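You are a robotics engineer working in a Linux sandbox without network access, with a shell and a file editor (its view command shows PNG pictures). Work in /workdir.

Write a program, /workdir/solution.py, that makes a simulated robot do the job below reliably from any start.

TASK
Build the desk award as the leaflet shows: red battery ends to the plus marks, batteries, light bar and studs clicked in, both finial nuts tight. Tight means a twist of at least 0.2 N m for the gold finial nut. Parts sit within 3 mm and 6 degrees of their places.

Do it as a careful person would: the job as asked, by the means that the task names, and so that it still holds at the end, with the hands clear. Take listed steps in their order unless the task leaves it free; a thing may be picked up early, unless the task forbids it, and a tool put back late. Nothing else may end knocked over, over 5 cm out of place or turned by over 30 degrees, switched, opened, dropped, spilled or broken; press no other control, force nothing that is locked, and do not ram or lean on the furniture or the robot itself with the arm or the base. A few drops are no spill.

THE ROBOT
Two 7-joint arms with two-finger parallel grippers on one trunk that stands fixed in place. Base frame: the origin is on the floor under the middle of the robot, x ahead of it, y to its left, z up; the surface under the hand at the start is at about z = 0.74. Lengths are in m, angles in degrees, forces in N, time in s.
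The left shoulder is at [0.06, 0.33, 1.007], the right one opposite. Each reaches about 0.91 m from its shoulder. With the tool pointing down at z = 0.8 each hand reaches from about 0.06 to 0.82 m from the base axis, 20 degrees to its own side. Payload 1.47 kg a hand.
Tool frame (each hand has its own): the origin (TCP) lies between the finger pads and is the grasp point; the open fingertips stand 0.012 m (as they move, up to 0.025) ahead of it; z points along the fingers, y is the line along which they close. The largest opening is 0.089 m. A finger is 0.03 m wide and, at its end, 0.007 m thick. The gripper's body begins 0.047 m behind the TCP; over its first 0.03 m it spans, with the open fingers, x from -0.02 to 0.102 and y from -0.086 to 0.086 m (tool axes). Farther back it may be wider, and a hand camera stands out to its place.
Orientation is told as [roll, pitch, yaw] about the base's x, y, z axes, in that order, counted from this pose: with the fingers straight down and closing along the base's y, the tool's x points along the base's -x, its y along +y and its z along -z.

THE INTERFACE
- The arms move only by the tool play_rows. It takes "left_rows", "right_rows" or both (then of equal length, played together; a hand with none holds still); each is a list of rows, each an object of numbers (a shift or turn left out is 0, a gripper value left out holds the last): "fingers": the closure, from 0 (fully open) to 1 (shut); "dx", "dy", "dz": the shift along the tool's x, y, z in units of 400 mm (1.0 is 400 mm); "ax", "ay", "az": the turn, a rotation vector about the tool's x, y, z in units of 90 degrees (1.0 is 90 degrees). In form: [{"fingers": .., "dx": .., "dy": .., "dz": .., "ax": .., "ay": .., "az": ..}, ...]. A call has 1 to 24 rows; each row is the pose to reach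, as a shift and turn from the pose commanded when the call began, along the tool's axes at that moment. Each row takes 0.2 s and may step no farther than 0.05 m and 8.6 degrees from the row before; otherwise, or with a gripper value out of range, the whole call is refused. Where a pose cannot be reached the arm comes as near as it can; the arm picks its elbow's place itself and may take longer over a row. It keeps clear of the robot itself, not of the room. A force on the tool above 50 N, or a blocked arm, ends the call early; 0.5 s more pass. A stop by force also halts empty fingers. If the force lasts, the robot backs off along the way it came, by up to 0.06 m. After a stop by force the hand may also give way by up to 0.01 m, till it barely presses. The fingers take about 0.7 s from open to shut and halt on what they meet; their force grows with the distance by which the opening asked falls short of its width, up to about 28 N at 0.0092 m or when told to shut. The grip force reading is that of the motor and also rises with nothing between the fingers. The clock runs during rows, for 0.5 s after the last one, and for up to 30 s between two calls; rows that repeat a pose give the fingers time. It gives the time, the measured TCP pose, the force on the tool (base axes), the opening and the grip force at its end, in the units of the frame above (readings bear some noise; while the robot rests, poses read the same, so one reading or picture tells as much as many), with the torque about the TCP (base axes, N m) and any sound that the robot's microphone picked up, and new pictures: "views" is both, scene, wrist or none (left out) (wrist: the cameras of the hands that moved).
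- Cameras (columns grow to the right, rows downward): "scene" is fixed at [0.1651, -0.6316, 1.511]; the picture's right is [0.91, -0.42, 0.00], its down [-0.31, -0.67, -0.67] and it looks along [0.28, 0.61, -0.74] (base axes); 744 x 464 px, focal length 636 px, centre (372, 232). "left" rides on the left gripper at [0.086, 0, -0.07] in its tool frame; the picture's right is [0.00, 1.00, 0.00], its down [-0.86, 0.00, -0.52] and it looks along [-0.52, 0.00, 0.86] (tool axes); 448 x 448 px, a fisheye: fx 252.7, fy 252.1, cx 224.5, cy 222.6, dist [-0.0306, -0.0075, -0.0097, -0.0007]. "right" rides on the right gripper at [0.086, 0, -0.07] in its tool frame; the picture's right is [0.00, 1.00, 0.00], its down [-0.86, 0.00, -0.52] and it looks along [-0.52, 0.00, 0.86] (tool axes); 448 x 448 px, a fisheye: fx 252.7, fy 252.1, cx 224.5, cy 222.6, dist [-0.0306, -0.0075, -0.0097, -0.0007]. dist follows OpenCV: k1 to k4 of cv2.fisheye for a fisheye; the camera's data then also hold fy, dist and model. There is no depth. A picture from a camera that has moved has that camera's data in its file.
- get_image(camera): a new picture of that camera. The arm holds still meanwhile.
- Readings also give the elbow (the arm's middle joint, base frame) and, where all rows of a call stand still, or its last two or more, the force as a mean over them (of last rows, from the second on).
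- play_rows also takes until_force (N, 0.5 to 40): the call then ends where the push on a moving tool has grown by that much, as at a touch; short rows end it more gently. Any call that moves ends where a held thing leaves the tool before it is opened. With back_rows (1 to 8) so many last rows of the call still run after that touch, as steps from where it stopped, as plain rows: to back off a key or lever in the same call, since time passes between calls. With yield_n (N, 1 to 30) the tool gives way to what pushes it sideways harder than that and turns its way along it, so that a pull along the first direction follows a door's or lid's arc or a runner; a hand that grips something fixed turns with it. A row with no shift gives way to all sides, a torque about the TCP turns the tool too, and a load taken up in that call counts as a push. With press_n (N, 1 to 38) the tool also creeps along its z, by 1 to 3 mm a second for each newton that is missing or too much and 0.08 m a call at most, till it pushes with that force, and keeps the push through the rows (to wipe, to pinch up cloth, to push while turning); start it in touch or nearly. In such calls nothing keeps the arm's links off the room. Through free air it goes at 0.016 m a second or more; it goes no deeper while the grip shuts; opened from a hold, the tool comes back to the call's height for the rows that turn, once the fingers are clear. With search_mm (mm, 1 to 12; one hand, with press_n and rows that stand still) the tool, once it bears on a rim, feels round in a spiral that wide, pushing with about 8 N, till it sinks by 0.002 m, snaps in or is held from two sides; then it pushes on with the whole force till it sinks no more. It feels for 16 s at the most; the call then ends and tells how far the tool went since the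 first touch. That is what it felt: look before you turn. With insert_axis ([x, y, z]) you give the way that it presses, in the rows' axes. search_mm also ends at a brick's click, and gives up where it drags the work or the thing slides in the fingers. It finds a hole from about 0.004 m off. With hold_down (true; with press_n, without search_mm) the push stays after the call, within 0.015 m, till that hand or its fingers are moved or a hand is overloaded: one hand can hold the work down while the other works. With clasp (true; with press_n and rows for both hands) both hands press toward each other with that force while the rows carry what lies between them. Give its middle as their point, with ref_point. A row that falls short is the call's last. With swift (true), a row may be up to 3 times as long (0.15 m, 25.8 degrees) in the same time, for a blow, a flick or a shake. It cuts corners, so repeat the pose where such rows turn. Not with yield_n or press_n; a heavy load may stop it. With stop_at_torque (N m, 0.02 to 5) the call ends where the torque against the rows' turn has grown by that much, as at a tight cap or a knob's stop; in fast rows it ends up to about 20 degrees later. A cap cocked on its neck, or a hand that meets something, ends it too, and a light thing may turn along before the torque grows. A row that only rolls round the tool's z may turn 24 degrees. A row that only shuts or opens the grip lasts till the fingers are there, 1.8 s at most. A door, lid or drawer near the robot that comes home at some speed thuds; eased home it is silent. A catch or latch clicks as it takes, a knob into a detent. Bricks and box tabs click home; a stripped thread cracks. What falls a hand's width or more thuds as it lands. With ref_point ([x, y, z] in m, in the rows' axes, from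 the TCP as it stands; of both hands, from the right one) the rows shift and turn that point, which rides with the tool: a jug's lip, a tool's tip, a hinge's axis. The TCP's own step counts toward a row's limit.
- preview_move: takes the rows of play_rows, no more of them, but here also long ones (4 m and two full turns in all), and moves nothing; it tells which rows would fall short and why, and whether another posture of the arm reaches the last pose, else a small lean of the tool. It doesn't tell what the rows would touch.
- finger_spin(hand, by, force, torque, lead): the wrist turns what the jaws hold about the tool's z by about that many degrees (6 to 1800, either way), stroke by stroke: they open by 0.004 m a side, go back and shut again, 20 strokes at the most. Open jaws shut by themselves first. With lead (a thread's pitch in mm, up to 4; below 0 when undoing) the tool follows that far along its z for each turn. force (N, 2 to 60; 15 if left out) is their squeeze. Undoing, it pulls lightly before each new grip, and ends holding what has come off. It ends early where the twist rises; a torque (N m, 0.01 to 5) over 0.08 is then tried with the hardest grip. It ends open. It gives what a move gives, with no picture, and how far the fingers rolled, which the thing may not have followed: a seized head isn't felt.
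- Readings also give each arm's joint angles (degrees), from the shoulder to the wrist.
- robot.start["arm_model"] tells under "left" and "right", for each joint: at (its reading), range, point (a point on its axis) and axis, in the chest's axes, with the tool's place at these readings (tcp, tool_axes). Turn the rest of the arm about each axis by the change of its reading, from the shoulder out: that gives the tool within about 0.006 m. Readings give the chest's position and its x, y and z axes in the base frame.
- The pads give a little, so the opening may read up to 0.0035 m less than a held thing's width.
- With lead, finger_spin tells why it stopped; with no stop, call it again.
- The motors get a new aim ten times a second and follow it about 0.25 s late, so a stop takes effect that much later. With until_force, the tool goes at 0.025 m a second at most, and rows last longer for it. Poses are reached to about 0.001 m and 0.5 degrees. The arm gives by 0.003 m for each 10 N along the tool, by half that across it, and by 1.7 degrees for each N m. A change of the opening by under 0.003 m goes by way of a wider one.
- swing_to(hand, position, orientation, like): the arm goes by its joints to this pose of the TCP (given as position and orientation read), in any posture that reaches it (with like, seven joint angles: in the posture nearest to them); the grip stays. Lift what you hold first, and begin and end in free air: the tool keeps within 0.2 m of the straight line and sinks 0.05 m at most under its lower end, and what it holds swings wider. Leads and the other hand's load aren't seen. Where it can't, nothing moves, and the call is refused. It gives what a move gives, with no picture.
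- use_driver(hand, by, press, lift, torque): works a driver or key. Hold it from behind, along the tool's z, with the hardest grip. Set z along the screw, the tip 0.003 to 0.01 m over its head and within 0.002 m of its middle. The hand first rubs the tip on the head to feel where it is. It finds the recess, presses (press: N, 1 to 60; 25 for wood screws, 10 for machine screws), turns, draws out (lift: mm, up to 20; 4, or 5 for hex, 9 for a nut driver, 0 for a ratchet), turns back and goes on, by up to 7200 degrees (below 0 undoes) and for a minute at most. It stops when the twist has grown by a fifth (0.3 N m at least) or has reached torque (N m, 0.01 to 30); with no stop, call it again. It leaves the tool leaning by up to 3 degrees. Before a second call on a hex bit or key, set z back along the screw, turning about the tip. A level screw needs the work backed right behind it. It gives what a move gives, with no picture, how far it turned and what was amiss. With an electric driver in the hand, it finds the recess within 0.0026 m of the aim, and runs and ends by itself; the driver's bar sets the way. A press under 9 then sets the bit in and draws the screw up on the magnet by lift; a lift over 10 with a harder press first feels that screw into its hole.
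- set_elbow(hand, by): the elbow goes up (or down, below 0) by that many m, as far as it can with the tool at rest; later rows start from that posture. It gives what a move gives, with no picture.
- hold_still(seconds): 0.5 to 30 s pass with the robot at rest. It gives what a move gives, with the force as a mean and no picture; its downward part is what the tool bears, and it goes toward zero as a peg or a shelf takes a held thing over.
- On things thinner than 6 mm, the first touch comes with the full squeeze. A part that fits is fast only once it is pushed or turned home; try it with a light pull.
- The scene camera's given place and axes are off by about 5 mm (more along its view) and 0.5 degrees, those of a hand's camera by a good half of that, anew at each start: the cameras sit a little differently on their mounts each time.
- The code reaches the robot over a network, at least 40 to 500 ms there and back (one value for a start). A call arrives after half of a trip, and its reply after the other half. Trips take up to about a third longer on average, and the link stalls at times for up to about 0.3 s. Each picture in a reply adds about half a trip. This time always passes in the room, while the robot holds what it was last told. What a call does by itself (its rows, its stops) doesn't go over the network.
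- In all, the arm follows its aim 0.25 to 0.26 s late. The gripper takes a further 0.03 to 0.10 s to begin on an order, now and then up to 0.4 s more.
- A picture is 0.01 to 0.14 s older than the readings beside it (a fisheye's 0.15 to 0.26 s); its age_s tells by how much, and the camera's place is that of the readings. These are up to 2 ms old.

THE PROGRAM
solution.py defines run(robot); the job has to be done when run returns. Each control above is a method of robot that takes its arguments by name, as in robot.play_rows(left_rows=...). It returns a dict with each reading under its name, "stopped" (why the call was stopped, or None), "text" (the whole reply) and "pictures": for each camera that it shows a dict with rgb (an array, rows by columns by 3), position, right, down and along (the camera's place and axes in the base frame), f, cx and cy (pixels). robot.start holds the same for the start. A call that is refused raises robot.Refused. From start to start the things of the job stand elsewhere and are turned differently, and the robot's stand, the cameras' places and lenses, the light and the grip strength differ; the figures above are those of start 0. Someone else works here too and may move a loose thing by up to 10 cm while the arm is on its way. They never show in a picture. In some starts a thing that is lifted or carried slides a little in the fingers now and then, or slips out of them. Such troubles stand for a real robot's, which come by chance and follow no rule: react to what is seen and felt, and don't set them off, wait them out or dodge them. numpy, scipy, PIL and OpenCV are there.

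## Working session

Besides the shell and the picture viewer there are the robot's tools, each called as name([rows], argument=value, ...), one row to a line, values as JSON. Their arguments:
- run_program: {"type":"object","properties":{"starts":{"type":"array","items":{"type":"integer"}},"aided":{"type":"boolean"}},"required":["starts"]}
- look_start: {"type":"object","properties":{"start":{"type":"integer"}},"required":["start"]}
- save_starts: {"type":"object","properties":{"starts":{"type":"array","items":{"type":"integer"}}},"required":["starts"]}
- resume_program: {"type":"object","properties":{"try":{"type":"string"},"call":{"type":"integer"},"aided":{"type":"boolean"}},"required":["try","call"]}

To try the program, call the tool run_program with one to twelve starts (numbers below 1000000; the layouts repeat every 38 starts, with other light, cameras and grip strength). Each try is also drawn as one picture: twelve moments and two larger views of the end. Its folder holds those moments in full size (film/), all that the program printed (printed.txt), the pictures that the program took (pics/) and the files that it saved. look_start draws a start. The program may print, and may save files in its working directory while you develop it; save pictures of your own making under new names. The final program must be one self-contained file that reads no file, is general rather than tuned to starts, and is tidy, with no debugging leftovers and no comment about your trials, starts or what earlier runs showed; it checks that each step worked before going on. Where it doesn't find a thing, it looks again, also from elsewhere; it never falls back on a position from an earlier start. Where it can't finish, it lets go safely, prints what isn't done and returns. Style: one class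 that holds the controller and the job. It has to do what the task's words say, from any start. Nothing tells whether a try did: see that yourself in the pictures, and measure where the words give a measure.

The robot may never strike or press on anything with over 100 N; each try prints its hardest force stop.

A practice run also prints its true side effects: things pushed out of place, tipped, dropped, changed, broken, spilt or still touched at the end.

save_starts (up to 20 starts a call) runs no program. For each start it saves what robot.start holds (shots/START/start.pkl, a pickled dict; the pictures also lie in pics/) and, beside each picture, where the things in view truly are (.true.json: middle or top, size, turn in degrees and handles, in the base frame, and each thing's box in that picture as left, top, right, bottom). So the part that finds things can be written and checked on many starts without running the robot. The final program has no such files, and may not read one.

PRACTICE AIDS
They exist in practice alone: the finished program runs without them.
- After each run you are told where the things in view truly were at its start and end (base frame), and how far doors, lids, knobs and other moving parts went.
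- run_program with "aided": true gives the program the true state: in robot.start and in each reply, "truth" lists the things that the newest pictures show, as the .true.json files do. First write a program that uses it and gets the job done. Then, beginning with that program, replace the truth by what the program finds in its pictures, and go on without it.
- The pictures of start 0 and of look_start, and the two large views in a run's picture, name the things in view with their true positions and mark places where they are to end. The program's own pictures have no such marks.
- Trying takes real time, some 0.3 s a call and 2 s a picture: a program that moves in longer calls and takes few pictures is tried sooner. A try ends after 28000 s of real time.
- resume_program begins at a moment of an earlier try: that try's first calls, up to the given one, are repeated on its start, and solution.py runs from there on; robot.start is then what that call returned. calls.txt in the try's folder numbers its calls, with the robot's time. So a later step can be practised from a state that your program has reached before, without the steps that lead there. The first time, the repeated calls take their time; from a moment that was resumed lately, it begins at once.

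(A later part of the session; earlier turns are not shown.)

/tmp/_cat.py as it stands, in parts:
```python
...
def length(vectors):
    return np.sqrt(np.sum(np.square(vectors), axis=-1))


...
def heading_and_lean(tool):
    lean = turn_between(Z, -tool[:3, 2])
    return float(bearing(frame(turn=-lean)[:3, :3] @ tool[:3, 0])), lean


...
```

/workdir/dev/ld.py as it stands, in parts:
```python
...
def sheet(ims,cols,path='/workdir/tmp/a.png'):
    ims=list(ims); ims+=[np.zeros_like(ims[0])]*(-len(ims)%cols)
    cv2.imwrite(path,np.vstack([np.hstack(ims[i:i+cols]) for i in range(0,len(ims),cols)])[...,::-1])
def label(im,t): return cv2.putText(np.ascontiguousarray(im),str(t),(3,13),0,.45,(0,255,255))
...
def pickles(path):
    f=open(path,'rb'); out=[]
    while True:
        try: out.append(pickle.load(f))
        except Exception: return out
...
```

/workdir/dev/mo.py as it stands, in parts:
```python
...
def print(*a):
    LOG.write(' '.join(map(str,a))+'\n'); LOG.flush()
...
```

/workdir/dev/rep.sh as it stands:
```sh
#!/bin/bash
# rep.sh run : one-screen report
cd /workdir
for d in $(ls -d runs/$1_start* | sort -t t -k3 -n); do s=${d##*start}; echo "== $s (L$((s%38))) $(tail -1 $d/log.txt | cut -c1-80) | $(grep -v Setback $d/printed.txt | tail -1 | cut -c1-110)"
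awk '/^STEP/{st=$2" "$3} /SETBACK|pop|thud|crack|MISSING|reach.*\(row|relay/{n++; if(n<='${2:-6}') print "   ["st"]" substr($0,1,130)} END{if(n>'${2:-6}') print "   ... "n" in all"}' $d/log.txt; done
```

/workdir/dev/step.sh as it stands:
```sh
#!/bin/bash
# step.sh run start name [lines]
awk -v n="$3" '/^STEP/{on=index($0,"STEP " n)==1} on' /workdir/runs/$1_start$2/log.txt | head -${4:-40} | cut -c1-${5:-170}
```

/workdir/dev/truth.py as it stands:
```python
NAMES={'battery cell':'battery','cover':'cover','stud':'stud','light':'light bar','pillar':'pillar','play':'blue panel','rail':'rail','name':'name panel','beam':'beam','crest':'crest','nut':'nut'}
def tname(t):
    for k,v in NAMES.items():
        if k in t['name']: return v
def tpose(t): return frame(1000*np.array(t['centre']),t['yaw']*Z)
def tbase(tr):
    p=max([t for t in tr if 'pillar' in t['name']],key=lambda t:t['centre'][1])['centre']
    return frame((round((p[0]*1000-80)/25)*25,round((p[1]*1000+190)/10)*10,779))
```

run_program(starts=[229,230,232,237,242,246,249,254,255,257,259,260], aided=true)

```text
start 229: the program ran to its end; ended at 1535 s after 647 calls; force stops 0; side effects: none; picture: runs/023_start229/film.png
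truly, at the start (base frame, m): maple battery cover middle [0.282, 0.254, 0.757], turned -99.0 degrees; grooved maple pillar middle [0.505, -0.26, 0.809], turned -90.0 degrees; grooved maple pillar middle [0.505, -0.33, 0.809], turned 90.0 degrees; blue play panel middle [0.499, 0.18, 0.784], turned -90.0 degrees; walnut middle rail middle [0.365, 0.18, 0.755], turned -90.0 degrees; gold name panel middle [0.408, 0.079, 0.759], turned -6.0 degrees; walnut top beam middle [0.303, -0.07, 0.756], turned -90.0 degrees; gold star crest middle [0.45, -0.4, 0.78], turned -90.0 degrees; green battery cell middle [0.236, 0.034, 0.756], turned -162.0 degrees; green battery cell middle [0.391, -0.293, 0.756], turned 57.0 degrees; green battery cell middle [0.453, -0.321, 0.756], turned -62.0 degrees; blue star stud middle [0.281, -0.334, 0.754], turned 77.0 degrees; blue star stud middle [0.253, -0.172, 0.754], turned -115.0 degrees; blue star stud middle [0.311, -0.477, 0.745], turned -101.0 degrees; gold finial nut middle [0.442, -0.225, 0.763], turned 39.0 degrees; gold finial nut middle [0.396, -0.453, 0.758], turned -73.0 degrees
truly, at the end (base frame, m): maple battery cover middle [0.399, -0.069, 0.785], turned 90.0 degrees; grooved maple pillar middle [0.456, 0.006, 0.834], turned -90.0 degrees; grooved maple pillar middle [0.456, -0.145, 0.834], turned 89.0 degrees; blue play panel middle [0.456, -0.069, 0.824], turned -90.0 degrees; walnut middle rail middle [0.456, -0.07, 0.866], turned -90.0 degrees; walnut top beam middle [0.457, -0.069, 0.901], turned -90.0 degrees; gold star crest middle [0.457, -0.069, 0.929], turned -90.0 degrees; blue star stud middle [0.399, -0.119, 0.797], turned -161.0 degrees; blue star stud middle [0.399, -0.069, 0.797], turned -163.0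 degrees; blue star stud middle [0.399, -0.019, 0.797], turned -20.0 degrees; gold finial nut middle [0.456, -0.145, 0.922], turned -55.0 degrees; white light bar middle [0.456, -0.07, 0.781], turned 90.0 degrees
The award is built.

start 230: the program ran to its end; ended at 1640 s after 582 calls; force stops 0; side effects: none; picture: runs/023_start230/film.png
truly, at the start (base frame, m): maple battery cover middle [0.37, 0.18, 0.76], turned -90.0 degrees; grooved maple pillar middle [0.605, -0.26, 0.809], turned -90.0 degrees; grooved maple pillar middle [0.605, -0.33, 0.809], turned 90.0 degrees; blue play panel middle [0.599, 0.18, 0.784], turned -90.0 degrees; walnut middle rail middle [0.689, 0.217, 0.755], turned 25.0 degrees; gold name panel middle [0.485, 0.266, 0.759], turned 117.0 degrees; walnut top beam middle [0.403, -0.07, 0.756], turned -90.0 degrees; gold star crest middle [0.55, -0.4, 0.78], turned -90.0 degrees; green battery cell middle [0.337, -0.174, 0.756], turned 41.0 degrees; green battery cell middle [0.431, -0.423, 0.756], turned 31.0 degrees; green battery cell middle [0.312, -0.423, 0.755], turned -172.0 degrees; blue star stud middle [0.457, -0.359, 0.754], turned -46.0 degrees; blue star stud middle [0.455, -0.5, 0.745], turned 48.0 degrees; blue star stud middle [0.345, -0.267, 0.754], turned 75.0 degrees; gold finial nut middle [0.459, -0.303, 0.763], turned -26.0 degrees; gold finial nut middle [0.602, -0.402, 0.763], turned 85.0 degrees
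truly, at the end (base frame, m): maple battery cover middle [0.5, -0.069, 0.785], turned -90.0 degrees; grooved maple pillar middle [0.557, 0.005, 0.834], turned -90.0 degrees; grooved maple pillar middle [0.556, -0.145, 0.834], turned 90.0 degrees; blue play panel middle [0.556, -0.07, 0.824], turned -90.0 degrees; walnut middle rail middle [0.557, -0.069, 0.866], turned -90.0 degrees; gold name panel middle [0.557, -0.069, 0.882], turned 90.0 degrees; walnut top beam middle [0.557, -0.07, 0.901], turned -90.0 degrees; gold star crest middle [0.557, -0.07, 0.929], turned 90.0 degrees; blue star stud middle [0.5, -0.069, 0.797], turned -21.0 degrees; blue star stud middle [0.5, -0.019, 0.797], turned 123.0 degrees; blue star stud middle [0.499, -0.119, 0.797], turned 125.0 degrees; gold finial nut middle [0.556, -0.144, 0.922], turned -6.0 degrees; gold finial nut middle [0.556, 0.006, 0.922], turned 121.0 degrees; white light bar middle [0.556, -0.069, 0.781], turned 90.0 degrees
The award is built.

start 232: the program ran to its end; ended at 1323 s after 455 calls; force stops 0; side effects: none; picture: runs/023_start232/film.png
truly, at the start (base frame, m): maple battery cover middle [0.416, 0.212, 0.76], turned 92.0 degrees; grooved maple pillar middle [0.655, -0.21, 0.809], turned -90.0 degrees; grooved maple pillar middle [0.655, -0.28, 0.809], turned 90.0 degrees; blue play panel middle [0.649, 0.23, 0.784], turned -90.0 degrees; walnut middle rail middle [0.508, 0.296, 0.755], turned -129.0 degrees; gold name panel middle [0.726, 0.245, 0.759], turned 120.0 degrees; walnut top beam middle [0.453, -0.02, 0.756], turned -90.0 degrees; gold star crest middle [0.6, -0.35, 0.78], turned -90.0 degrees; green battery cell middle [0.391, 0.005, 0.756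], turned 75.0 degrees; green battery cell middle [0.402, -0.09, 0.756], turned -113.0 degrees; green battery cell middle [0.392, -0.146, 0.756], turned -157.0 degrees; blue star stud middle [0.356, -0.361, 0.75], turned -33.0 degrees; blue star stud middle [0.566, -0.384, 0.754], turned 163.0 degrees; blue star stud middle [0.531, -0.233, 0.754], turned 118.0 degrees; gold finial nut middle [0.645, -0.32, 0.763], turned 178.0 degrees; gold finial nut middle [0.601, -0.19, 0.763], turned -165.0 degrees
truly, at the end (base frame, m): maple battery cover middle [0.549, -0.02, 0.785], turned 90.0 degrees; grooved maple pillar middle [0.606, 0.055, 0.834], turned -90.0 degrees; grooved maple pillar middle [0.606, -0.096, 0.834], turned 90.0 degrees; blue play panel middle [0.605, -0.019, 0.824], turned -90.0 degrees; walnut middle rail middle [0.605, -0.021, 0.866], turned 90.0 degrees; walnut top beam middle [0.606, -0.02, 0.901], turned -90.0 degrees; blue star stud middle [0.549, -0.07, 0.797], turned 58.0 degrees; blue star stud middle [0.549, -0.02, 0.797], turned -162.0 degrees; blue star stud middle [0.549, 0.03, 0.797], turned 124.0 degrees; gold finial nut middle [0.606, -0.095, 0.922], turned 129.0 degrees; gold finial nut middle [0.606, 0.055, 0.922], turned -172.0 degrees; white light bar middle [0.606, -0.02, 0.781], turned -90.0 degrees
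The award is built.

start 237: the program ran to its end; ended at 958 s after 261 calls; force stops 0; side effects: none; picture: runs/023_start237/film.png
truly, at the start (base frame, m): maple battery cover middle [0.42, 0.28, 0.76], turned -90.0 degrees; grooved maple pillar middle [0.655, -0.16, 0.809], turned -90.0 degrees; grooved maple pillar middle [0.655, -0.23, 0.809], turned 90.0 degrees; blue play panel middle [0.649, 0.28, 0.784], turned -90.0 degrees; walnut middle rail middle [0.509, 0.309, 0.755], turned -113.0 degrees; gold name panel middle [0.739, 0.27, 0.759], turned 74.0 degrees; walnut top beam middle [0.453, 0.03, 0.756], turned -90.0 degrees; gold star crest middle [0.6, -0.3, 0.78], turned -90.0 degrees; green battery cell middle [0.517, -0.373, 0.747], turned -79.0 degrees; green battery cell middle [0.569, -0.23, 0.756], turned -37.0 degrees; green battery cell middle [0.419, -0.209, 0.756], turned -2.0 degrees; blue star stud middle [0.527, -0.17, 0.754], turned -88.0 degrees; blue star stud middle [0.669, -0.08, 0.754], turned -67.0 degrees; blue star stud middle [0.647, -0.346, 0.751], turned 88.0 degrees; gold finial nut middle [0.366, -0.167, 0.763], turned 50.0 degrees; gold finial nut middle [0.512, -0.259, 0.763], turned -39.0 degrees
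truly, at the end (base frame, m): maple battery cover middle [0.417, 0.279, 0.76], turned -90.0 degrees; grooved maple pillar middle [0.654, -0.231, 0.809], turned 90.0 degrees; blue play panel middle [0.646, 0.279, 0.784], turned -90.0 degrees; walnut middle rail middle [0.506, 0.308, 0.755], turned -113.0 degrees; gold name panel middle [0.736, 0.27, 0.759], turned 74.0 degrees; walnut top beam middle [0.451, 0.029, 0.756], turned -90.0 degrees; gold star crest middle [0.599, -0.301, 0.78], turned -90.0 degrees; green battery cell middle [0.546, 0.028, 0.77], turned -90.0 degrees; green battery cell middle [0.546, 0.085, 0.772], turned -90.0 degrees; green battery cell middle [0.418, -0.21, 0.756], turned -1.0 degrees; blue star stud middle [0.525, -0.171, 0.754], turned -88.0 degrees; blue star stud middle [0.667, -0.081, 0.754], turned -67.0 degrees; blue star stud middle [0.646, -0.346, 0.752], turned 90.0 degrees; gold finial nut middle [0.364, -0.169, 0.763], turned 50.0 degrees; gold finial nut middle [0.511, -0.26, 0.763], turned -39.0 degrees; white light bar middle [0.405, -0.037, 0.757], turned -85.0 degrees
Stopped: the fingers have not closed on the battery. Not done: battery, battery, cover, stud, stud, stud, light bar, pillar, pillar, blue panel, rail, name panel, beam, crest, nut, nut.

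start 242: the program ran to its end; ended at 1376 s after 488 calls; force stops 0; side effects: none; picture: runs/023_start242/film.png
truly, at the start (base frame, m): maple battery cover middle [0.27, 0.33, 0.76], turned -90.0 degrees; grooved maple pillar middle [0.505, -0.11, 0.809], turned -90.0 degrees; grooved maple pillar middle [0.505, -0.18, 0.809], turned 90.0 degrees; blue play panel middle [0.499, 0.33, 0.784], turned -90.0 degrees; walnut middle rail middle [0.579, 0.331, 0.755], turned -78.0 degrees; gold name panel middle [0.325, 0.288, 0.759], turned 96.0 degrees; walnut top beam middle [0.303, 0.08, 0.756], turned -90.0 degrees; gold star crest middle [0.45, -0.25, 0.78], turned -90.0 degrees; green battery cell middle [0.262, -0.056, 0.756], turned 76.0 degrees; green battery cell middle [0.292, -0.313, 0.752], turned 109.0 degrees; green battery cell middle [0.438, -0.151, 0.756], turned 13.0 degrees; blue star stud middle [0.301, -0.25, 0.754], turned 2.0 degrees; blue star stud middle [0.417, -0.196, 0.754], turned -110.0 degrees; blue star stud middle [0.34, -0.16, 0.754], turned 76.0 degrees; gold finial nut middle [0.458, -0.095, 0.763], turned 75.0 degrees; gold finial nut middle [0.587, -0.329, 0.754], turned -171.0 degrees
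truly, at the end (base frame, m): maple battery cover middle [0.399, 0.08, 0.785], turned -90.0 degrees; grooved maple pillar middle [0.456, 0.155, 0.834], turned -89.0 degrees; grooved maple pillar middle [0.456, 0.005, 0.834], turned 91.0 degrees; blue play panel middle [0.455, 0.08, 0.824], turned -90.0 degrees; walnut middle rail middle [0.455, 0.08, 0.866], turned -90.0 degrees; walnut top beam middle [0.456, 0.08, 0.901], turned -90.0 degrees; gold star crest middle [0.456, 0.081, 0.929], turned -90.0 degrees; blue star stud middle [0.399, 0.08, 0.797], turned -17.0 degrees; blue star stud middle [0.399, 0.13, 0.797], turned -19.0 degrees; blue star stud middle [0.399, 0.03, 0.797], turned -19.0 degrees; gold finial nut middle [0.456, 0.155, 0.922], turned 89.0 degrees; gold finial nut middle [0.455, 0.005, 0.922], turned -84.0 degrees; white light bar middle [0.456, 0.08, 0.781], turned -90.0 degrees
The award is built.

start 246: the program ran to its end; ended at 1675 s after 538 calls; force stops 0; side effects: none; picture: runs/023_start246/film.png
truly, at the start (base frame, m): maple battery cover middle [0.27, 0.23, 0.76], turned -90.0 degrees; grooved maple pillar middle [0.505, -0.21, 0.809], turned -90.0 degrees; grooved maple pillar middle [0.505, -0.28, 0.809], turned 90.0 degrees; blue play panel middle [0.499, 0.23, 0.784], turned -90.0 degrees; walnut middle rail middle [0.583, 0.248, 0.755], turned 27.0 degrees; gold name panel middle [0.358, 0.215, 0.759], turned 106.0 degrees; walnut top beam middle [0.318, -0.018, 0.756], turned 79.0 degrees; gold star crest middle [0.45, -0.35, 0.78], turned -90.0 degrees; green battery cell middle [0.28, -0.169, 0.756], turned 28.0 degrees; green battery cell middle [0.496, -0.379, 0.756], turned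 -4.0 degrees; green battery cell middle [0.279, -0.392, 0.755], turned -105.0 degrees; blue star stud middle [0.199, -0.153, 0.745], turned 105.0 degrees; blue star stud middle [0.199, -0.218, 0.745], turned 153.0 degrees; blue star stud middle [0.403, -0.264, 0.754], turned -120.0 degrees; gold finial nut middle [0.452, -0.213, 0.763], turned -36.0 degrees; gold finial nut middle [0.358, -0.379, 0.763], turned -20.0 degrees
truly, at the end (base frame, m): maple battery cover middle [0.4, -0.02, 0.785], turned -90.0 degrees; grooved maple pillar middle [0.456, 0.055, 0.834], turned -90.0 degrees; grooved maple pillar middle [0.456, -0.095, 0.834], turned 90.0 degrees; blue play panel middle [0.456, -0.02, 0.824], turned -90.0 degrees; walnut middle rail middle [0.456, -0.02, 0.866], turned -90.0 degrees; gold name panel middle [0.456, -0.02, 0.882], turned 90.0 degrees; walnut top beam middle [0.456, -0.02, 0.901], turned 90.0 degrees; gold star crest middle [0.456, -0.02, 0.929], turned 90.0 degrees; blue star stud middle [0.4, 0.03, 0.797], turned 126.0 degrees; blue star stud middle [0.4, -0.07, 0.797], turned -89.0 degrees; blue star stud middle [0.4, -0.02, 0.797], turned -18.0 degrees; gold finial nut middle [0.456, -0.095, 0.922], turned -27.0 degrees; gold finial nut middle [0.456, 0.055, 0.922], turned 18.0 degrees; white light bar middle [0.456, -0.02, 0.781], turned -90.0 degrees
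The award is built.

start 249: the program ran to its end; ended at 1260 s after 461 calls; force stops 0; side effects: none; picture: runs/023_start249/film.png
truly, at the start (base frame, m): maple battery cover middle [0.364, 0.313, 0.757], turned 93.0 degrees; grooved maple pillar middle [0.605, -0.21, 0.809], turned -90.0 degrees; grooved maple pillar middle [0.605, -0.28, 0.809], turned 90.0 degrees; blue play panel middle [0.599, 0.23, 0.784], turned -90.0 degrees; walnut middle rail middle [0.558, 0.14, 0.755], turned -180.0 degrees; gold name panel middle [0.362, 0.151, 0.759], turned -11.0 degrees; walnut top beam middle [0.403, -0.02, 0.756], turned -90.0 degrees; gold star crest middle [0.55, -0.35, 0.78], turned -90.0 degrees; green battery cell middle [0.471, -0.358, 0.756], turned 156.0 degrees; green battery cell middle [0.507, -0.45, 0.747], turned -91.0 degrees; green battery cell middle [0.468, -0.27, 0.756], turned 12.0 degrees; blue star stud middle [0.331, -0.398, 0.751], turned -100.0 degrees; blue star stud middle [0.6, -0.424, 0.745], turned -9.0 degrees; blue star stud middle [0.396, -0.364, 0.754], turned -93.0 degrees; gold finial nut middle [0.471, -0.216, 0.763], turned 24.0 degrees; gold finial nut middle [0.329, -0.167, 0.763], turned 23.0 degrees
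truly, at the end (base frame, m): maple battery cover middle [0.499, -0.021, 0.785], turned 90.0 degrees; grooved maple pillar middle [0.556, 0.055, 0.834], turned -88.0 degrees; grooved maple pillar middle [0.557, -0.095, 0.834], turned 90.0 degrees; blue play panel middle [0.556, -0.021, 0.824], turned -90.0 degrees; walnut middle rail middle [0.557, -0.02, 0.866], turned 90.0 degrees; gold name panel middle [0.557, -0.02, 0.882], turned -90.0 degrees; walnut top beam middle [0.556, -0.02, 0.901], turned -90.0 degrees; gold star crest middle [0.556, -0.02, 0.929], turned 91.0 degrees; blue star stud middle [0.499, -0.071, 0.797], turned -17.0 degrees; gold finial nut middle [0.557, -0.095, 0.922], turned -39.0 degrees; gold finial nut middle [0.556, 0.055, 0.922], turned 70.0 degrees; white light bar middle [0.557, -0.02, 0.781], turned -90.0 degrees
The award is built.

start 254: the program ran to its end; ended at 1342 s after 461 calls; force stops 2, the hardest at 52 N; side effects: none; picture: runs/023_start254/film.png
truly, at the start (base frame, m): maple battery cover middle [0.295, 0.477, 0.757], turned 91.0 degrees; grooved maple pillar middle [0.505, -0.06, 0.809], turned -90.0 degrees; grooved maple pillar middle [0.505, -0.13, 0.809], turned 90.0 degrees; blue play panel middle [0.499, 0.38, 0.784], turned -90.0 degrees; walnut middle rail middle [0.304, 0.284, 0.755], turned -171.0 degrees; gold name panel middle [0.58, 0.258, 0.759], turned 11.0 degrees; walnut top beam middle [0.303, 0.13, 0.756], turned -90.0 degrees; gold star crest middle [0.45, -0.2, 0.78], turned -90.0 degrees; green battery cell middle [0.32, -0.272, 0.747], turned -2.0 degrees; green battery cell middle [0.227, 0.014, 0.756], turned -167.0 degrees; green battery cell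 middle [0.407, -0.029, 0.756], turned -149.0 degrees; blue star stud middle [0.439, -0.329, 0.745], turned -144.0 degrees; blue star stud middle [0.542, -0.272, 0.745], turned 125.0 degrees; blue star stud middle [0.209, 0.1, 0.752], turned 168.0 degrees; gold finial nut middle [0.234, -0.219, 0.763], turned 92.0 degrees; gold finial nut middle [0.516, 0.0, 0.763], turned 149.0 degrees
truly, at the end (base frame, m): maple battery cover middle [0.398, 0.129, 0.785], turned -90.0 degrees; grooved maple pillar middle [0.456, 0.204, 0.834], turned -88.0 degrees; grooved maple pillar middle [0.456, 0.054, 0.834], turned 90.0 degrees; blue play panel middle [0.456, 0.129, 0.824], turned -90.0 degrees; walnut middle rail middle [0.456, 0.129, 0.866], turned 90.0 degrees; gold name panel middle [0.456, 0.129, 0.882], turned -90.0 degrees; walnut top beam middle [0.456, 0.129, 0.901], turned -90.0 degrees; gold star crest middle [0.456, 0.129, 0.929], turned -90.0 degrees; blue star stud middle [0.398, 0.179, 0.797], turned -93.0 degrees; blue star stud middle [0.398, 0.129, 0.797], turned -163.0 degrees; blue star stud middle [0.398, 0.079, 0.797], turned 53.0 degrees; gold finial nut middle [0.456, 0.204, 0.922], turned 93.0 degrees; gold finial nut middle [0.456, 0.054, 0.922], turned 6.0 degrees; white light bar middle [0.456, 0.129, 0.781], turned 90.0 degrees
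The award is built.

start 255: the program ran to its end; ended at 1262 s after 475 calls; force stops 0; side effects: none; picture: runs/023_start255/film.png
truly, at the start (base frame, m): maple battery cover middle [0.27, 0.23, 0.76], turned -90.0 degrees; grooved maple pillar middle [0.505, -0.21, 0.809], turned -90.0 degrees; grooved maple pillar middle [0.505, -0.28, 0.809], turned 90.0 degrees; blue play panel middle [0.499, 0.23, 0.784], turned -90.0 degrees; walnut middle rail middle [0.355, 0.29, 0.755], turned 74.0 degrees; gold name panel middle [0.574, 0.191, 0.759], turned -54.0 degrees; walnut top beam middle [0.303, -0.02, 0.756], turned -90.0 degrees; gold star crest middle [0.45, -0.35, 0.78], turned -90.0 degrees; green battery cell middle [0.216, -0.071, 0.756], turned 95.0 degrees; green battery cell middle [0.41, -0.176, 0.756], turned 80.0 degrees; green battery cell middle [0.227, -0.31, 0.756], turned -138.0 degrees; blue star stud middle [0.518, -0.37, 0.754], turned 91.0 degrees; blue star stud middle [0.335, -0.154, 0.754], turned 98.0 degrees; blue star stud middle [0.233, -0.399, 0.75], turned -88.0 degrees; gold finial nut middle [0.403, -0.355, 0.763], turned -121.0 degrees; gold finial nut middle [0.431, -0.245, 0.763], turned 0.0 degrees
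truly, at the end (base frame, m): maple battery cover middle [0.399, -0.02, 0.785], turned -90.0 degrees; grooved maple pillar middle [0.456, 0.055, 0.834], turned -91.0 degrees; grooved maple pillar middle [0.456, -0.095, 0.834], turned 91.0 degrees; blue play panel middle [0.455, -0.02, 0.824], turned -90.0 degrees; walnut middle rail middle [0.455, -0.02, 0.866], turned -90.0 degrees; gold name panel middle [0.455, -0.02, 0.882], turned -90.0 degrees; walnut top beam middle [0.456, -0.021, 0.901], turned -90.0 degrees; gold star crest middle [0.457, -0.021, 0.929], turned 90.0 degrees; blue star stud middle [0.399, -0.02, 0.797], turned 54.0 degrees; blue star stud middle [0.399, -0.07, 0.797], turned -162.0 degrees; blue star stud middle [0.399, 0.03, 0.797], turned -7.0 degrees; gold finial nut middle [0.456, 0.055, 0.922], turned -97.0 degrees; gold finial nut middle [0.456, -0.095, 0.922], turned 4.0 degrees; white light bar middle [0.456, -0.02, 0.781], turned -90.0 degrees
The award is built.

start 257: the program ran to its end; ended at 1334 s after 472 calls; force stops 0; side effects: none; picture: runs/023_start257/film.png
truly, at the start (base frame, m): maple battery cover middle [0.291, 0.382, 0.76], turned -102.0 degrees; grooved maple pillar middle [0.555, -0.06, 0.809], turned -90.0 degrees; grooved maple pillar middle [0.555, -0.13, 0.809], turned 90.0 degrees; blue play panel middle [0.549, 0.38, 0.784], turned -90.0 degrees; walnut middle rail middle [0.473, 0.459, 0.755], turned -133.0 degrees; gold name panel middle [0.381, 0.427, 0.759], turned -96.0 degrees; walnut top beam middle [0.353, 0.13, 0.756], turned -90.0 degrees; gold star crest middle [0.5, -0.2, 0.78], turned -90.0 degrees; green battery cell middle [0.404, -0.218, 0.756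], turned 130.0 degrees; green battery cell middle [0.56, -0.205, 0.756], turned -58.0 degrees; green battery cell middle [0.273, -0.206, 0.756], turned -52.0 degrees; blue star stud middle [0.598, -0.314, 0.745], turned 24.0 degrees; blue star stud middle [0.259, 0.002, 0.751], turned 120.0 degrees; blue star stud middle [0.44, -0.037, 0.754], turned -71.0 degrees; gold finial nut middle [0.306, -0.134, 0.763], turned 171.0 degrees; gold finial nut middle [0.381, -0.112, 0.763], turned 125.0 degrees
truly, at the end (base frame, m): maple battery cover middle [0.448, 0.13, 0.785], turned 90.0 degrees; grooved maple pillar middle [0.506, 0.206, 0.834], turned -89.0 degrees; grooved maple pillar middle [0.506, 0.055, 0.834], turned 89.0 degrees; blue play panel middle [0.505, 0.13, 0.824], turned -90.0 degrees; walnut middle rail middle [0.506, 0.13, 0.866], turned 90.0 degrees; gold name panel middle [0.506, 0.13, 0.882], turned 90.0 degrees; walnut top beam middle [0.506, 0.129, 0.901], turned -90.0 degrees; gold star crest middle [0.507, 0.129, 0.929], turned -90.0 degrees; blue star stud middle [0.448, 0.18, 0.797], turned 56.0 degrees; blue star stud middle [0.449, 0.08, 0.797], turned -91.0 degrees; blue star stud middle [0.448, 0.13, 0.797], turned -89.0 degrees; gold finial nut middle [0.506, 0.055, 0.922], turned 159.0 degrees; gold finial nut middle [0.505, 0.205, 0.922], turned 172.0 degrees; white light bar middle [0.506, 0.13, 0.781], turned -90.0 degrees
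The award is built.

start 259: the program ran to its end; ended at 1466 s after 489 calls; force stops 0; side effects: none; picture: runs/023_start259/film.png
truly, at the start (base frame, m): maple battery cover middle [0.27, 0.28, 0.76], turned -90.0 degrees; grooved maple pillar middle [0.505, -0.16, 0.809], turned -90.0 degrees; grooved maple pillar middle [0.505, -0.23, 0.809], turned 90.0 degrees; blue play panel middle [0.499, 0.28, 0.784], turned -90.0 degrees; walnut middle rail middle [0.334, 0.345, 0.755], turned -100.0 degrees; gold name panel middle [0.557, 0.339, 0.759], turned -77.0 degrees; walnut top beam middle [0.303, 0.03, 0.756], turned -90.0 degrees; gold star crest middle [0.45, -0.3, 0.78], turned -90.0 degrees; green battery cell middle [0.376, -0.219, 0.756], turned -48.0 degrees; green battery cell middle [0.514, -0.301, 0.756], turned -100.0 degrees; green battery cell middle [0.357, -0.316, 0.756], turned -105.0 degrees; blue star stud middle [0.357, -0.131, 0.754], turned 23.0 degrees; blue star stud middle [0.318, -0.218, 0.754], turned -18.0 degrees; blue star stud middle [0.534, -0.37, 0.745], turned 134.0 degrees; gold finial nut middle [0.238, -0.377, 0.754], turned 28.0 degrees; gold finial nut middle [0.247, 0.0, 0.763], turned 27.0 degrees
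truly, at the end (base frame, m): maple battery cover middle [0.399, 0.031, 0.785], turned -90.0 degrees; grooved maple pillar middle [0.456, 0.106, 0.834], turned -88.0 degrees; grooved maple pillar middle [0.457, -0.045, 0.834], turned 90.0 degrees; blue play panel middle [0.456, 0.03, 0.824], turned -90.0 degrees; walnut middle rail middle [0.456, 0.03, 0.866], turned 90.0 degrees; walnut top beam middle [0.457, 0.031, 0.901], turned -90.0 degrees; gold star crest middle [0.457, 0.03, 0.929], turned -90.0 degrees; blue star stud middle [0.4, -0.019, 0.797], turned 54.0 degrees; blue star stud middle [0.399, 0.031, 0.797], turned -90.0 degrees; blue star stud middle [0.399, 0.081, 0.797], turned 54.0 degrees; gold finial nut middle [0.456, -0.045, 0.922], turned 92.0 degrees; gold finial nut middle [0.456, 0.105, 0.922], turned 44.0 degrees; white light bar middle [0.456, 0.03, 0.781], turned -90.0 degrees
The award is built.

start 260: the program ran to its end; ended at 1532 s after 581 calls; force stops 0; side effects: none; picture: runs/023_start260/film.png
truly, at the start (base frame, m): maple battery cover middle [0.378, 0.222, 0.76], turned 86.0 degrees; grooved maple pillar middle [0.655, -0.16, 0.809], turned -90.0 degrees; grooved maple pillar middle [0.655, -0.23, 0.809], turned 90.0 degrees; blue play panel middle [0.649, 0.28, 0.784], turned -90.0 degrees; walnut middle rail middle [0.515, 0.28, 0.755], turned -90.0 degrees; gold name panel middle [0.556, 0.19, 0.759], turned -177.0 degrees; walnut top beam middle [0.453, 0.03, 0.756], turned -90.0 degrees; gold star crest middle [0.6, -0.3, 0.78], turned -90.0 degrees; green battery cell middle [0.497, -0.324, 0.756], turned 121.0 degrees; green battery cell middle [0.587, -0.154, 0.756], turned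 -60.0 degrees; green battery cell middle [0.595, -0.224, 0.756], turned 175.0 degrees; blue star stud middle [0.421, -0.299, 0.754], turned -6.0 degrees; blue star stud middle [0.406, -0.397, 0.745], turned 82.0 degrees; blue star stud middle [0.422, -0.252, 0.754], turned 2.0 degrees; gold finial nut middle [0.52, -0.4, 0.754], turned 153.0 degrees; gold finial nut middle [0.352, -0.273, 0.758], turned -102.0 degrees
truly, at the end (base frame, m): maple battery cover middle [0.549, 0.03, 0.785], turned 90.0 degrees; grooved maple pillar middle [0.606, 0.105, 0.834], turned -90.0 degrees; grooved maple pillar middle [0.606, -0.045, 0.834], turned 90.0 degrees; blue play panel middle [0.605, 0.03, 0.824], turned -90.0 degrees; walnut middle rail middle [0.606, 0.03, 0.866], turned 90.0 degrees; walnut top beam middle [0.606, 0.03, 0.901], turned -90.0 degrees; gold star crest middle [0.605, 0.031, 0.929], turned -90.0 degrees; blue star stud middle [0.549, 0.08, 0.797], turned -19.0 degrees; blue star stud middle [0.549, 0.03, 0.797], turned 126.0 degrees; blue star stud middle [0.549, -0.02, 0.797], turned 126.0 degrees; gold finial nut middle [0.606, 0.105, 0.922], turned -179.0 degrees; gold finial nut middle [0.606, -0.045, 0.922], turned -81.0 degrees; white light bar middle [0.606, 0.03, 0.781], turned -90.0 degrees
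The award is built.
```

```bash
cd /workdir; dev/step.sh 023 237 "battery 57" 62 150; dev/rep.sh 023 12 | cut -c1-150 | grep -v "relay"
```

```text
STEP battery 57 t165 c50 v23 cpu37
  re battery d[0.6,-0.2,0.0] y-37 t0 s0.70 f0.84 err[1.0,-1.0,-0.0] ty-37,0 v25
  plan right fit 5.2 [570.0,-231.0,756.0] > [549.0,86.0,769.0] lean [0.0,18.0] head [142.0,90.0] grip [0.0,0.0,21.0] [32, 19]
  held w14.0 [0.3,0.0,-0.1] t179 c57 v26
  gauge [-0.1,-0.0,0.0] err[-1.8,-0.3,-0.5] ty-90,18 v26
  sink [0.0,-0.5,4.7] F [1.0,-0.0,-1.0] c63
   >> 64  snap
  press 12  [0.4,-0.2,0.3] F [-4.0,-6.0,12.0] M [-0.07,0.11] c64
  check [0.5,-1.2,-0.2] [-0.0,0.0,-0.0] f0.41 s0.65 TRUE[-3.1,-1.2,2.5] y-90 t2 v30
  SETBACK the battery does not sit in its place t198 c68 v30
  re battery d[-3.0,-3.5,16.8] y-88 t0 s0.66 f0.55 err[0.7,-3.6,14.0] ty-90,2 v32
  re battery d[-7.1,-2.8,-0.0] y-84 t0 s0.50 f0.39 err[-6.5,-6.4,14.0] ty-90,2 v34
  plan left fit 5.6 [540.0,79.0,786.0] > [549.0,86.0,769.0] lean [6.0,18.0] head [-84.0,-90.0] grip [0.0,0.0,21.0] [21, 19]
  SETBACK the battery is not between the fingers t231 c81 v35
  re battery d[5.9,8.4,-0.0] y-91 t0 s0.49 f0.49 err[-0.6,2.1,14.0] ty-90,2 v37
  re battery d[-3.4,2.8,-0.0] y-89 t0 s0.45 f0.49 err[-4.0,4.9,14.0] ty-90,2 v39
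  re light bar d[-2.2,-2.1,-0.2] y95 t0 s0.14 f0.81  v39
  plan right fit 5.9 [542.0,90.0,786.0] > [549.0,86.0,769.0] lean [12.0,18.0] head [90.0,90.0] grip [0.0,0.0,21.0] [32, 19]
  reach short [-0.2,-0.5,0.8] F [-1.0,-0.0,6.0] c97
  SETBACK the battery is not between the fingers t267 c97 v40
  re battery d[0.4,-0.5,0.1] y-89 t0 s0.25 f0.59 err[-3.5,4.4,14.0] ty-90,2 v42
  plan left fit 7.4 [542.0,89.0,786.0] > [549.0,86.0,769.0] lean [12.0,18.0] head [90.0,90.0] grip [0.0,0.0,21.0] [32, 19]
  SETBACK the fingers have not closed on the battery t298 c109 v43
  re battery d[2.1,-13.2,-0.2] y-89 t0 s0.41 f0.35 err[-1.4,-8.6,14.0] ty-90,2 v45
  re battery d[0.0,-1.4,0.0] y-89 t0 s0.16 f0.49 err[-1.3,-10.0,14.0] ty-90,2 v47
  plan right fit 10.0 [545.0,75.0,786.0] > [549.0,86.0,769.0] lean [8.0,10.0] head [-89.0,-90.0] grip [3.0,0.0,21.0] [32, 23]
  SETBACK the battery is not between the fingers t328 c120 v48
  re battery d[9.0,9.1,-0.0] y-89 t0 s0.46 f0.65 err[7.7,-0.9,14.0] ty-90,2 v50
  re battery d[0.9,0.8,0.0] y-89 t0 s0.47 f0.60 err[8.6,-0.1,14.0] ty-90,2 v52
  plan left relay 2.3 [555.0,85.0,786.0] > [390.0,84.0,756.0] lean [0.0,0.0] head [0.0,-0.0] grip [0.0,0.0,19.0] [68, 59]
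  SETBACK the battery is not between the fingers t384 c133 v53
  re battery d[-19.9,4.1,-0.0] y87 t0 s0.30 f0.24 err[-11.3,4.0,14.0] ty-90,2 v55
  MISSING ['battery']
  over [555.0,85.0,786.0] ['battery'] t410 c137 v55
  found battery [546.0,82.0,786.0] y-89 t0 s0.65 f0.59
  re battery d[3.9,2.5,-0.0] y-90 t0 s0.53 f0.50 err[4.3,-0.4,14.0] ty-90,2 v60
  plan right relay 3.8 [550.0,85.0,786.0] > [390.0,84.0,756.0] lean [0.0,0.0] head [-0.0,-0.0] grip [0.0,0.0,19.0] [68, 59]
  SETBACK the battery is not between the fingers t469 c154 v61
  re battery d[-15.3,-3.3,0.0] y-88 t0 s0.55 f0.39 err[-11.0,-3.6,14.0] ty-90,2 v63
  re battery d[12.0,3.0,-0.0] y-84 t0 s0.55 f0.51 err[1.0,-0.6,14.0] ty-90,2 v65
  re battery d[4.8,2.0,-0.0] y-83 t0 s0.50 f0.44 err[5.8,1.3,14.0] ty-90,2 v67
  plan left relay 5.0 [552.0,86.0,786.0] > [516.0,210.0,756.0] lean [0.0,0.0] head [7.0,-30.0] grip [0.0,0.0,19.0] [68, 59]
  SETBACK the battery is not between the fingers t583 c180 v68
  re battery d[-18.9,-12.5,0.0] y-76 t0 s0.39 f0.34 err[-13.1,-11.2,14.0] ty-90,2 v70
  re battery d[16.2,5.9,0.0] y-96 t90 s0.52 f0.43 err[3.1,-5.3,14.0] ty-90,2 v72
  re blue panel d[8.4,-2.6,-0.0] y-100 t0 s0.33 f0.52 err[12.0,-1.9,0.0] ty-90,0 v72
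  re battery d[-1.2,6.4,-0.0] y-95 t0 s0.51 f0.43 err[1.9,1.1,14.0] ty-90,2 v74
  re battery d[-12.5,-8.6,-0.0] y-89 t0 s0.45 f0.43 err[-10.5,-7.5,14.0] ty-90,2 v76
  SETBACK no way is seen to take the battery t729 c198 v76
  re battery d[11.1,4.5,-2.4] y-91 t27 s0.65 f0.54 err[0.5,-3.0,11.5] ty-90,2 v78
  re battery d[-0.2,1.8,2.4] y-91 t0 s0.45 f0.41 err[0.3,-1.2,14.0] ty-90,2 v80
  re battery d[-4.0,-4.5,-0.0] y-90 t0 s0.46 f0.51 err[-3.7,-5.6,14.0] ty-90,2 v82
  plan left fit 19.8 [542.0,79.0,786.0] > [549.0,86.0,769.0] lean [12.0,18.0] head [-90.0,-90.0] grip [0.0,0.0,21.0] [32, 19]
  reach short [0.5,-0.7,1.5] F [0.0,0.0,1.0] c226
  SETBACK the battery is not between the fingers t848 c226 v83
  re battery d[3.1,4.6,0.0] y-90 t0 s0.59 f0.54 err[-0.6,-1.0,14.0] ty-90,2 v85
  plan right relay 6.2 [545.0,84.0,786.0] > [432.0,-294.0,756.0] lean [19.0,15.0] head [88.0,0.0] grip [13.0,0.0,22.0] [26, 23]
  SETBACK the battery is not between the fingers t895 c240 v86
  re battery d[-5.9,-5.9,-0.0] y-89 t0 s0.48 f0.42 err[-6.6,-6.8,14.0] ty-90,2 v88
  plan left fit 20.5 [539.0,78.0,786.0] > [549.0,86.0,769.0] lean [12.0,18.0] head [-89.0,-90.0] grip [0.0,0.0,21.0] [26, 19]
  reach short [-0.9,0.2,0.9] F [-0.0,1.0,0.0] c255
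  SETBACK the fingers have not closed on the battery t948 c256 v89
== 229 (L1) END 17 t1534 c647 v162 cpu82 | The award is built.
   [crest 0]  SETBACK stopped in row 7 (right hand): the held thing left the tool; the commanded pose is now the measured one t936 c502 v128
   [crest 0]  SETBACK stopped in row 7 (right hand): the held thing left the tool; the commanded pose is now the measured one t971 c521 v134
== 230 (L2) END 17 t1639 c582 v171 cpu78 | The award is built.
   [nut -75]  SETBACK stopped in row 7 (right hand): the held thing left the tool; the commanded pose is now the measured one t1055 c425 v133
   [nut -75]  SETBACK the nut does not go in t1202 c467 v143
   [nut -75]  SETBACK the nut does not go in t1358 c508 v152
   [nut -75]  SETBACK the fingers have not closed on the nut t1387 c522 v156
== 232 (L4) END 17 t1322 c455 v140 cpu71 | The award is built.
== 237 (L9) END 1 t958 c261 v89 cpu383 | Stopped: the fingers have not closed on the battery. Not done: battery, battery, cover, stud, stud, stud, lig
   [battery 57]  SETBACK the battery does not sit in its place t198 c68 v30
   [battery 57]  SETBACK the battery is not between the fingers t231 c81 v35
   [battery 57]  SETBACK the battery is not between the fingers t267 c97 v40
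   [battery 57]  SETBACK the fingers have not closed on the battery t298 c109 v43
   [battery 57]  SETBACK the battery is not between the fingers t328 c120 v48
   [battery 57]  SETBACK the battery is not between the fingers t384 c133 v53
   [battery 57]  MISSING ['battery']
   [battery 57]  SETBACK the battery is not between the fingers t469 c154 v61
   [battery 57]  SETBACK the battery is not between the fingers t583 c180 v68
   ... 17 in all
== 242 (L14) END 17 t1375 c488 v149 cpu77 | The award is built.
   [name panel]  SETBACK stopped in row 7 (left hand): the held thing left the tool; the commanded pose is now the measured one t717 c316 v105
== 246 (L18) END 17 t1674 c538 v149 cpu78 | The award is built.
   [battery -57]  SETBACK the fingers meet something on their way to the battery t278 c102 v34
== 249 (L21) END 17 t1259 c461 v137 cpu71 | The award is built.
== 254 (L26) END 17 t1341 c461 v143 cpu72 | The award is built.
   [name panel]   >> 353 w 3 (left hand): the force on the tool changed by as much as was asked pop
== 255 (L27) END 17 t1261 c475 v137 cpu71 | The award is built.
== 257 (L29) END 17 t1334 c472 v137 cpu69 | The award is built.
== 259 (L31) END 17 t1466 c489 v145 cpu76 | The award is built.
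   [stud 0]  SETBACK the fingers meet something on their way to the stud t374 c138 v46
   [stud 50]  SETBACK the fingers meet something on their way to the stud t439 c168 v55
== 260 (L32) END 17 t1532 c581 v167 cpu90 | The award is built.
   [battery -57]  SETBACK no way is seen to take the battery t293 c113 v40
   [rail 0]  SETBACK the rail does not go in t788 c367 v114
```

```bash
cd /workdir && dev/step.sh 023 237 "battery 0" 20 170; cat > dev/t_mv.py <<'E'
exec(open('/workdir/dev/ld.py').read())
for run,st in eval(sys.argv[1]):
    V=pickles('/workdir/runs/%03d_start%d/views.pkl'%(run,st)); last={}; out=[]
    for d in V:
        for t in d['truth'] or []:
            n=tname(t)
            if n in('blue panel','crest','beam','cover'):
                c=1000*np.array(t['centre'])
                if n in last and 1.2<length(c-last[n])<12: out.append('v%d c%d %s %s'%(d['number'],d['call'],n,(c-last[n]).round(1).tolist()))
                last[n]=c
    print(st,out[:8])
E
python dev/t_mv.py "[(23,237)]"; sed -n 38,66p runs/023_start237/calls.txt | cut -c1-200
```

```text
STEP battery 0 t94 c31 v16 cpu35
  re battery d[0.0,0.0,0.0] y-79 t0 s0.90 f0.75 err[0.6,-1.1,0.0] ty-79,0 v18
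  plan right fit 0.7 [518.0,-374.0,747.0] > [549.0,29.0,769.0] lean [0.0,0.0] head [101.0,90.0] grip [0.0,0.0,21.0] [32, 23]
  held w14.1 [-0.1,0.0,-0.2] t144 c39 v19
  gauge [-0.1,-0.1,-0.1] err[-1.3,0.5,-0.8] ty-90,1 v19
  sink [0.4,-0.3,5.2] F [2.0,0.0,-1.0] c45
   >> 46  snap
  press 12  [0.4,0.0,0.6] F [-6.0,-5.0,11.0] M [-0.13,0.11] c46
  check [1.0,0.5,1.3] [1.0,0.0,1.0] f0.69 s0.79 TRUE[0.8,0.8,0.5] y-90 t1 v23
237 ['v28 c67 cover [-3.0, -1.0, 0.0]', 'v28 c67 blue panel [-3.0, -1.0, 0.0]', 'v28 c67 beam [-2.0, -1.0, 0.0]', 'v28 c67 crest [-1.0, -1.0, 0.0]']
38 143.1 s play_rows
39 144.9 s play_rows
40 149.9 s play_rows
41 151.0 s play_rows
42 151.8 s play_rows
43 152.6 s play_rows
44 153.6 s play_rows
45 155.7 s play_rows
46 157.8 s play_rows
47 159.8 s play_rows
48 160.8 s play_rows
49 162.8 s play_rows
50 165.0 s play_rows
51 168.7 s play_rows
52 170.5 s play_rows
53 172.9 s play_rows
54 174.7 s play_rows
55 176.0 s play_rows
56 177.0 s play_rows
57 179.1 s play_rows
58 183.5 s play_rows
59 184.5 s play_rows
60 185.3 s play_rows
61 186.2 s play_rows
62 187.0 s play_rows
63 189.2 s play_rows
64 191.3 s play_rows
65 193.4 s play_rows
66 194.4 s play_rows
```

```bash
cd /workdir && cat dev/t_j.py; python dev/t_j.py "[(23,237,24,31)]"; python - <<'E'
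exec(open('/workdir/dev/ld.py').read())
V=pickles('/workdir/runs/023_start237/views.pkl')
for d in V[25:31]:
    print(d['number'],d['call'],d['tool'][:3,3].round(),round(heading_and_lean(d['tool'])[0]),heading_and_lean(d['tool'])[1].round(),round(d['opening']),[(tname(t),[round(1000*x) for x in t['centre']]) for t in d['truth'] if tname(t) in('battery','beam','cover')])
ims=[label(cv2.imdecode(d['rgb'],1),d['number']) for d in V[26:30]]
sheet(ims,4)
E
grep -n "\bforce stop\|limit" runs/023_start254/log.txt runs/023_start254/printed.txt| cut -c1-200
```

```text
exec(open('/workdir/dev/ld.py').read())
for run,st,a,b_ in eval(sys.argv[1]):
    V=pickles('/workdir/runs/%03d_start%d/views.pkl'%(run,st))
    for v in V[a:b_]:
        T=v['tool']; h=v['hand']; hd,ln=heading_and_lean(T); out=T[:3,3]-SHOULDER[h]
        print(st,v['number'],v['tag'],h,'c',v['call'],T[:3,3].round(),'r%d b%d tw%d'%(length(out[:2]),bearing(out),wrap(hd-bearing(out))),ln.round(),np.round(v['joints']),'strain %.1f'%builder().strain(h,T))
237 24 close right c 52 [ 569. -231.  823.] r518 b11 tw131 [-0. -0.  0.] [  10.   20.    1.  116.   -1.   44. -131.] strain 2.2
237 25 pick right c 56 [ 571. -231.  777.] r520 b10 tw131 [0. 0. 0.] [  12.   26.   -1.  117.    1.   38. -132.] strain 2.2
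237 26 hover right c 58 [543.  86. 816.] r637 b40 tw49 [  0. -18.   0.] [ 46.  34.  -3. 100. -19.  34. -32.] strain 0.5
237 27 in right c 66 [546.  86. 791.] r639 b40 tw49 [  0. -18.   0.] [ 46.  37.  -3.  99. -20.  32. -30.] strain 0.5
237 28 in right c 67 [529.  86. 820.] r626 b41 tw48 [  0. -18.   0.] [ 47.  32.  -3. 102. -20.  34. -30.] strain 0.5
237 29 in right c 68 [457.  37. 848.] r540 b42 tw46 [  0. -18.   0.] [ 49.  16.  -3. 122. -23.  31. -25.] strain 0.1
237 30 close left c 74 [617. 127. 962.] r593 b-20 tw-69 [ 8. -6.  0.] [ 24.  22.  -0.  89. -10.  66. -62.] strain 0.2
25 56 [ 571. -231.  777.] 142 [0. 0. 0.] 32 [('cover', [420, 280, 760]), ('beam', [453, 30, 756]), ('battery', [550, 30, 770]), ('battery', [569, -230, 756]), ('battery', [419, -209, 756])]
26 58 [543.  86. 816.] 90 [  0. -18.   0.] 14 [('cover', [420, 280, 760]), ('beam', [453, 30, 756]), ('battery', [550, 30, 770]), ('battery', [550, 88, 796]), ('battery', [419, -209, 756])]
27 66 [546.  86. 791.] 90 [  0. -18.   0.] 18 [('cover', [420, 280, 760]), ('beam', [453, 30, 756]), ('battery', [549, 30, 770]), ('battery', [549, 87, 770]), ('battery', [419, -209, 756])]
28 67 [529.  86. 820.] 90 [  0. -18.   0.] 19 [('cover', [417, 279, 760]), ('beam', [451, 29, 756]), ('battery', [546, 28, 770]), ('battery', [546, 85, 772]), ('battery', [418, -210, 756])]
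29 68 [457.  37. 848.] 90 [  0. -18.   0.] 19 [('cover', [417, 279, 760]), ('beam', [451, 29, 756]), ('battery', [546, 28, 770]), ('battery', [546, 85, 772]), ('battery', [418, -210, 756])]
30 74 [617. 127. 962.] -90 [ 8. -6.  0.] 25 [('cover', [417, 279, 760]), ('beam', [451, 29, 756]), ('battery', [546, 28, 770]), ('battery', [546, 85, 772]), ('battery', [418, -210, 756])]
runs/023_start254/log.txt:37:   >> 82 e tool passed its limit at 50 N (the readings are from after the stop)
runs/023_start254/log.txt:40:   >> 84 e tool passed its limit at 52 N (the readings are from after the stop)
```

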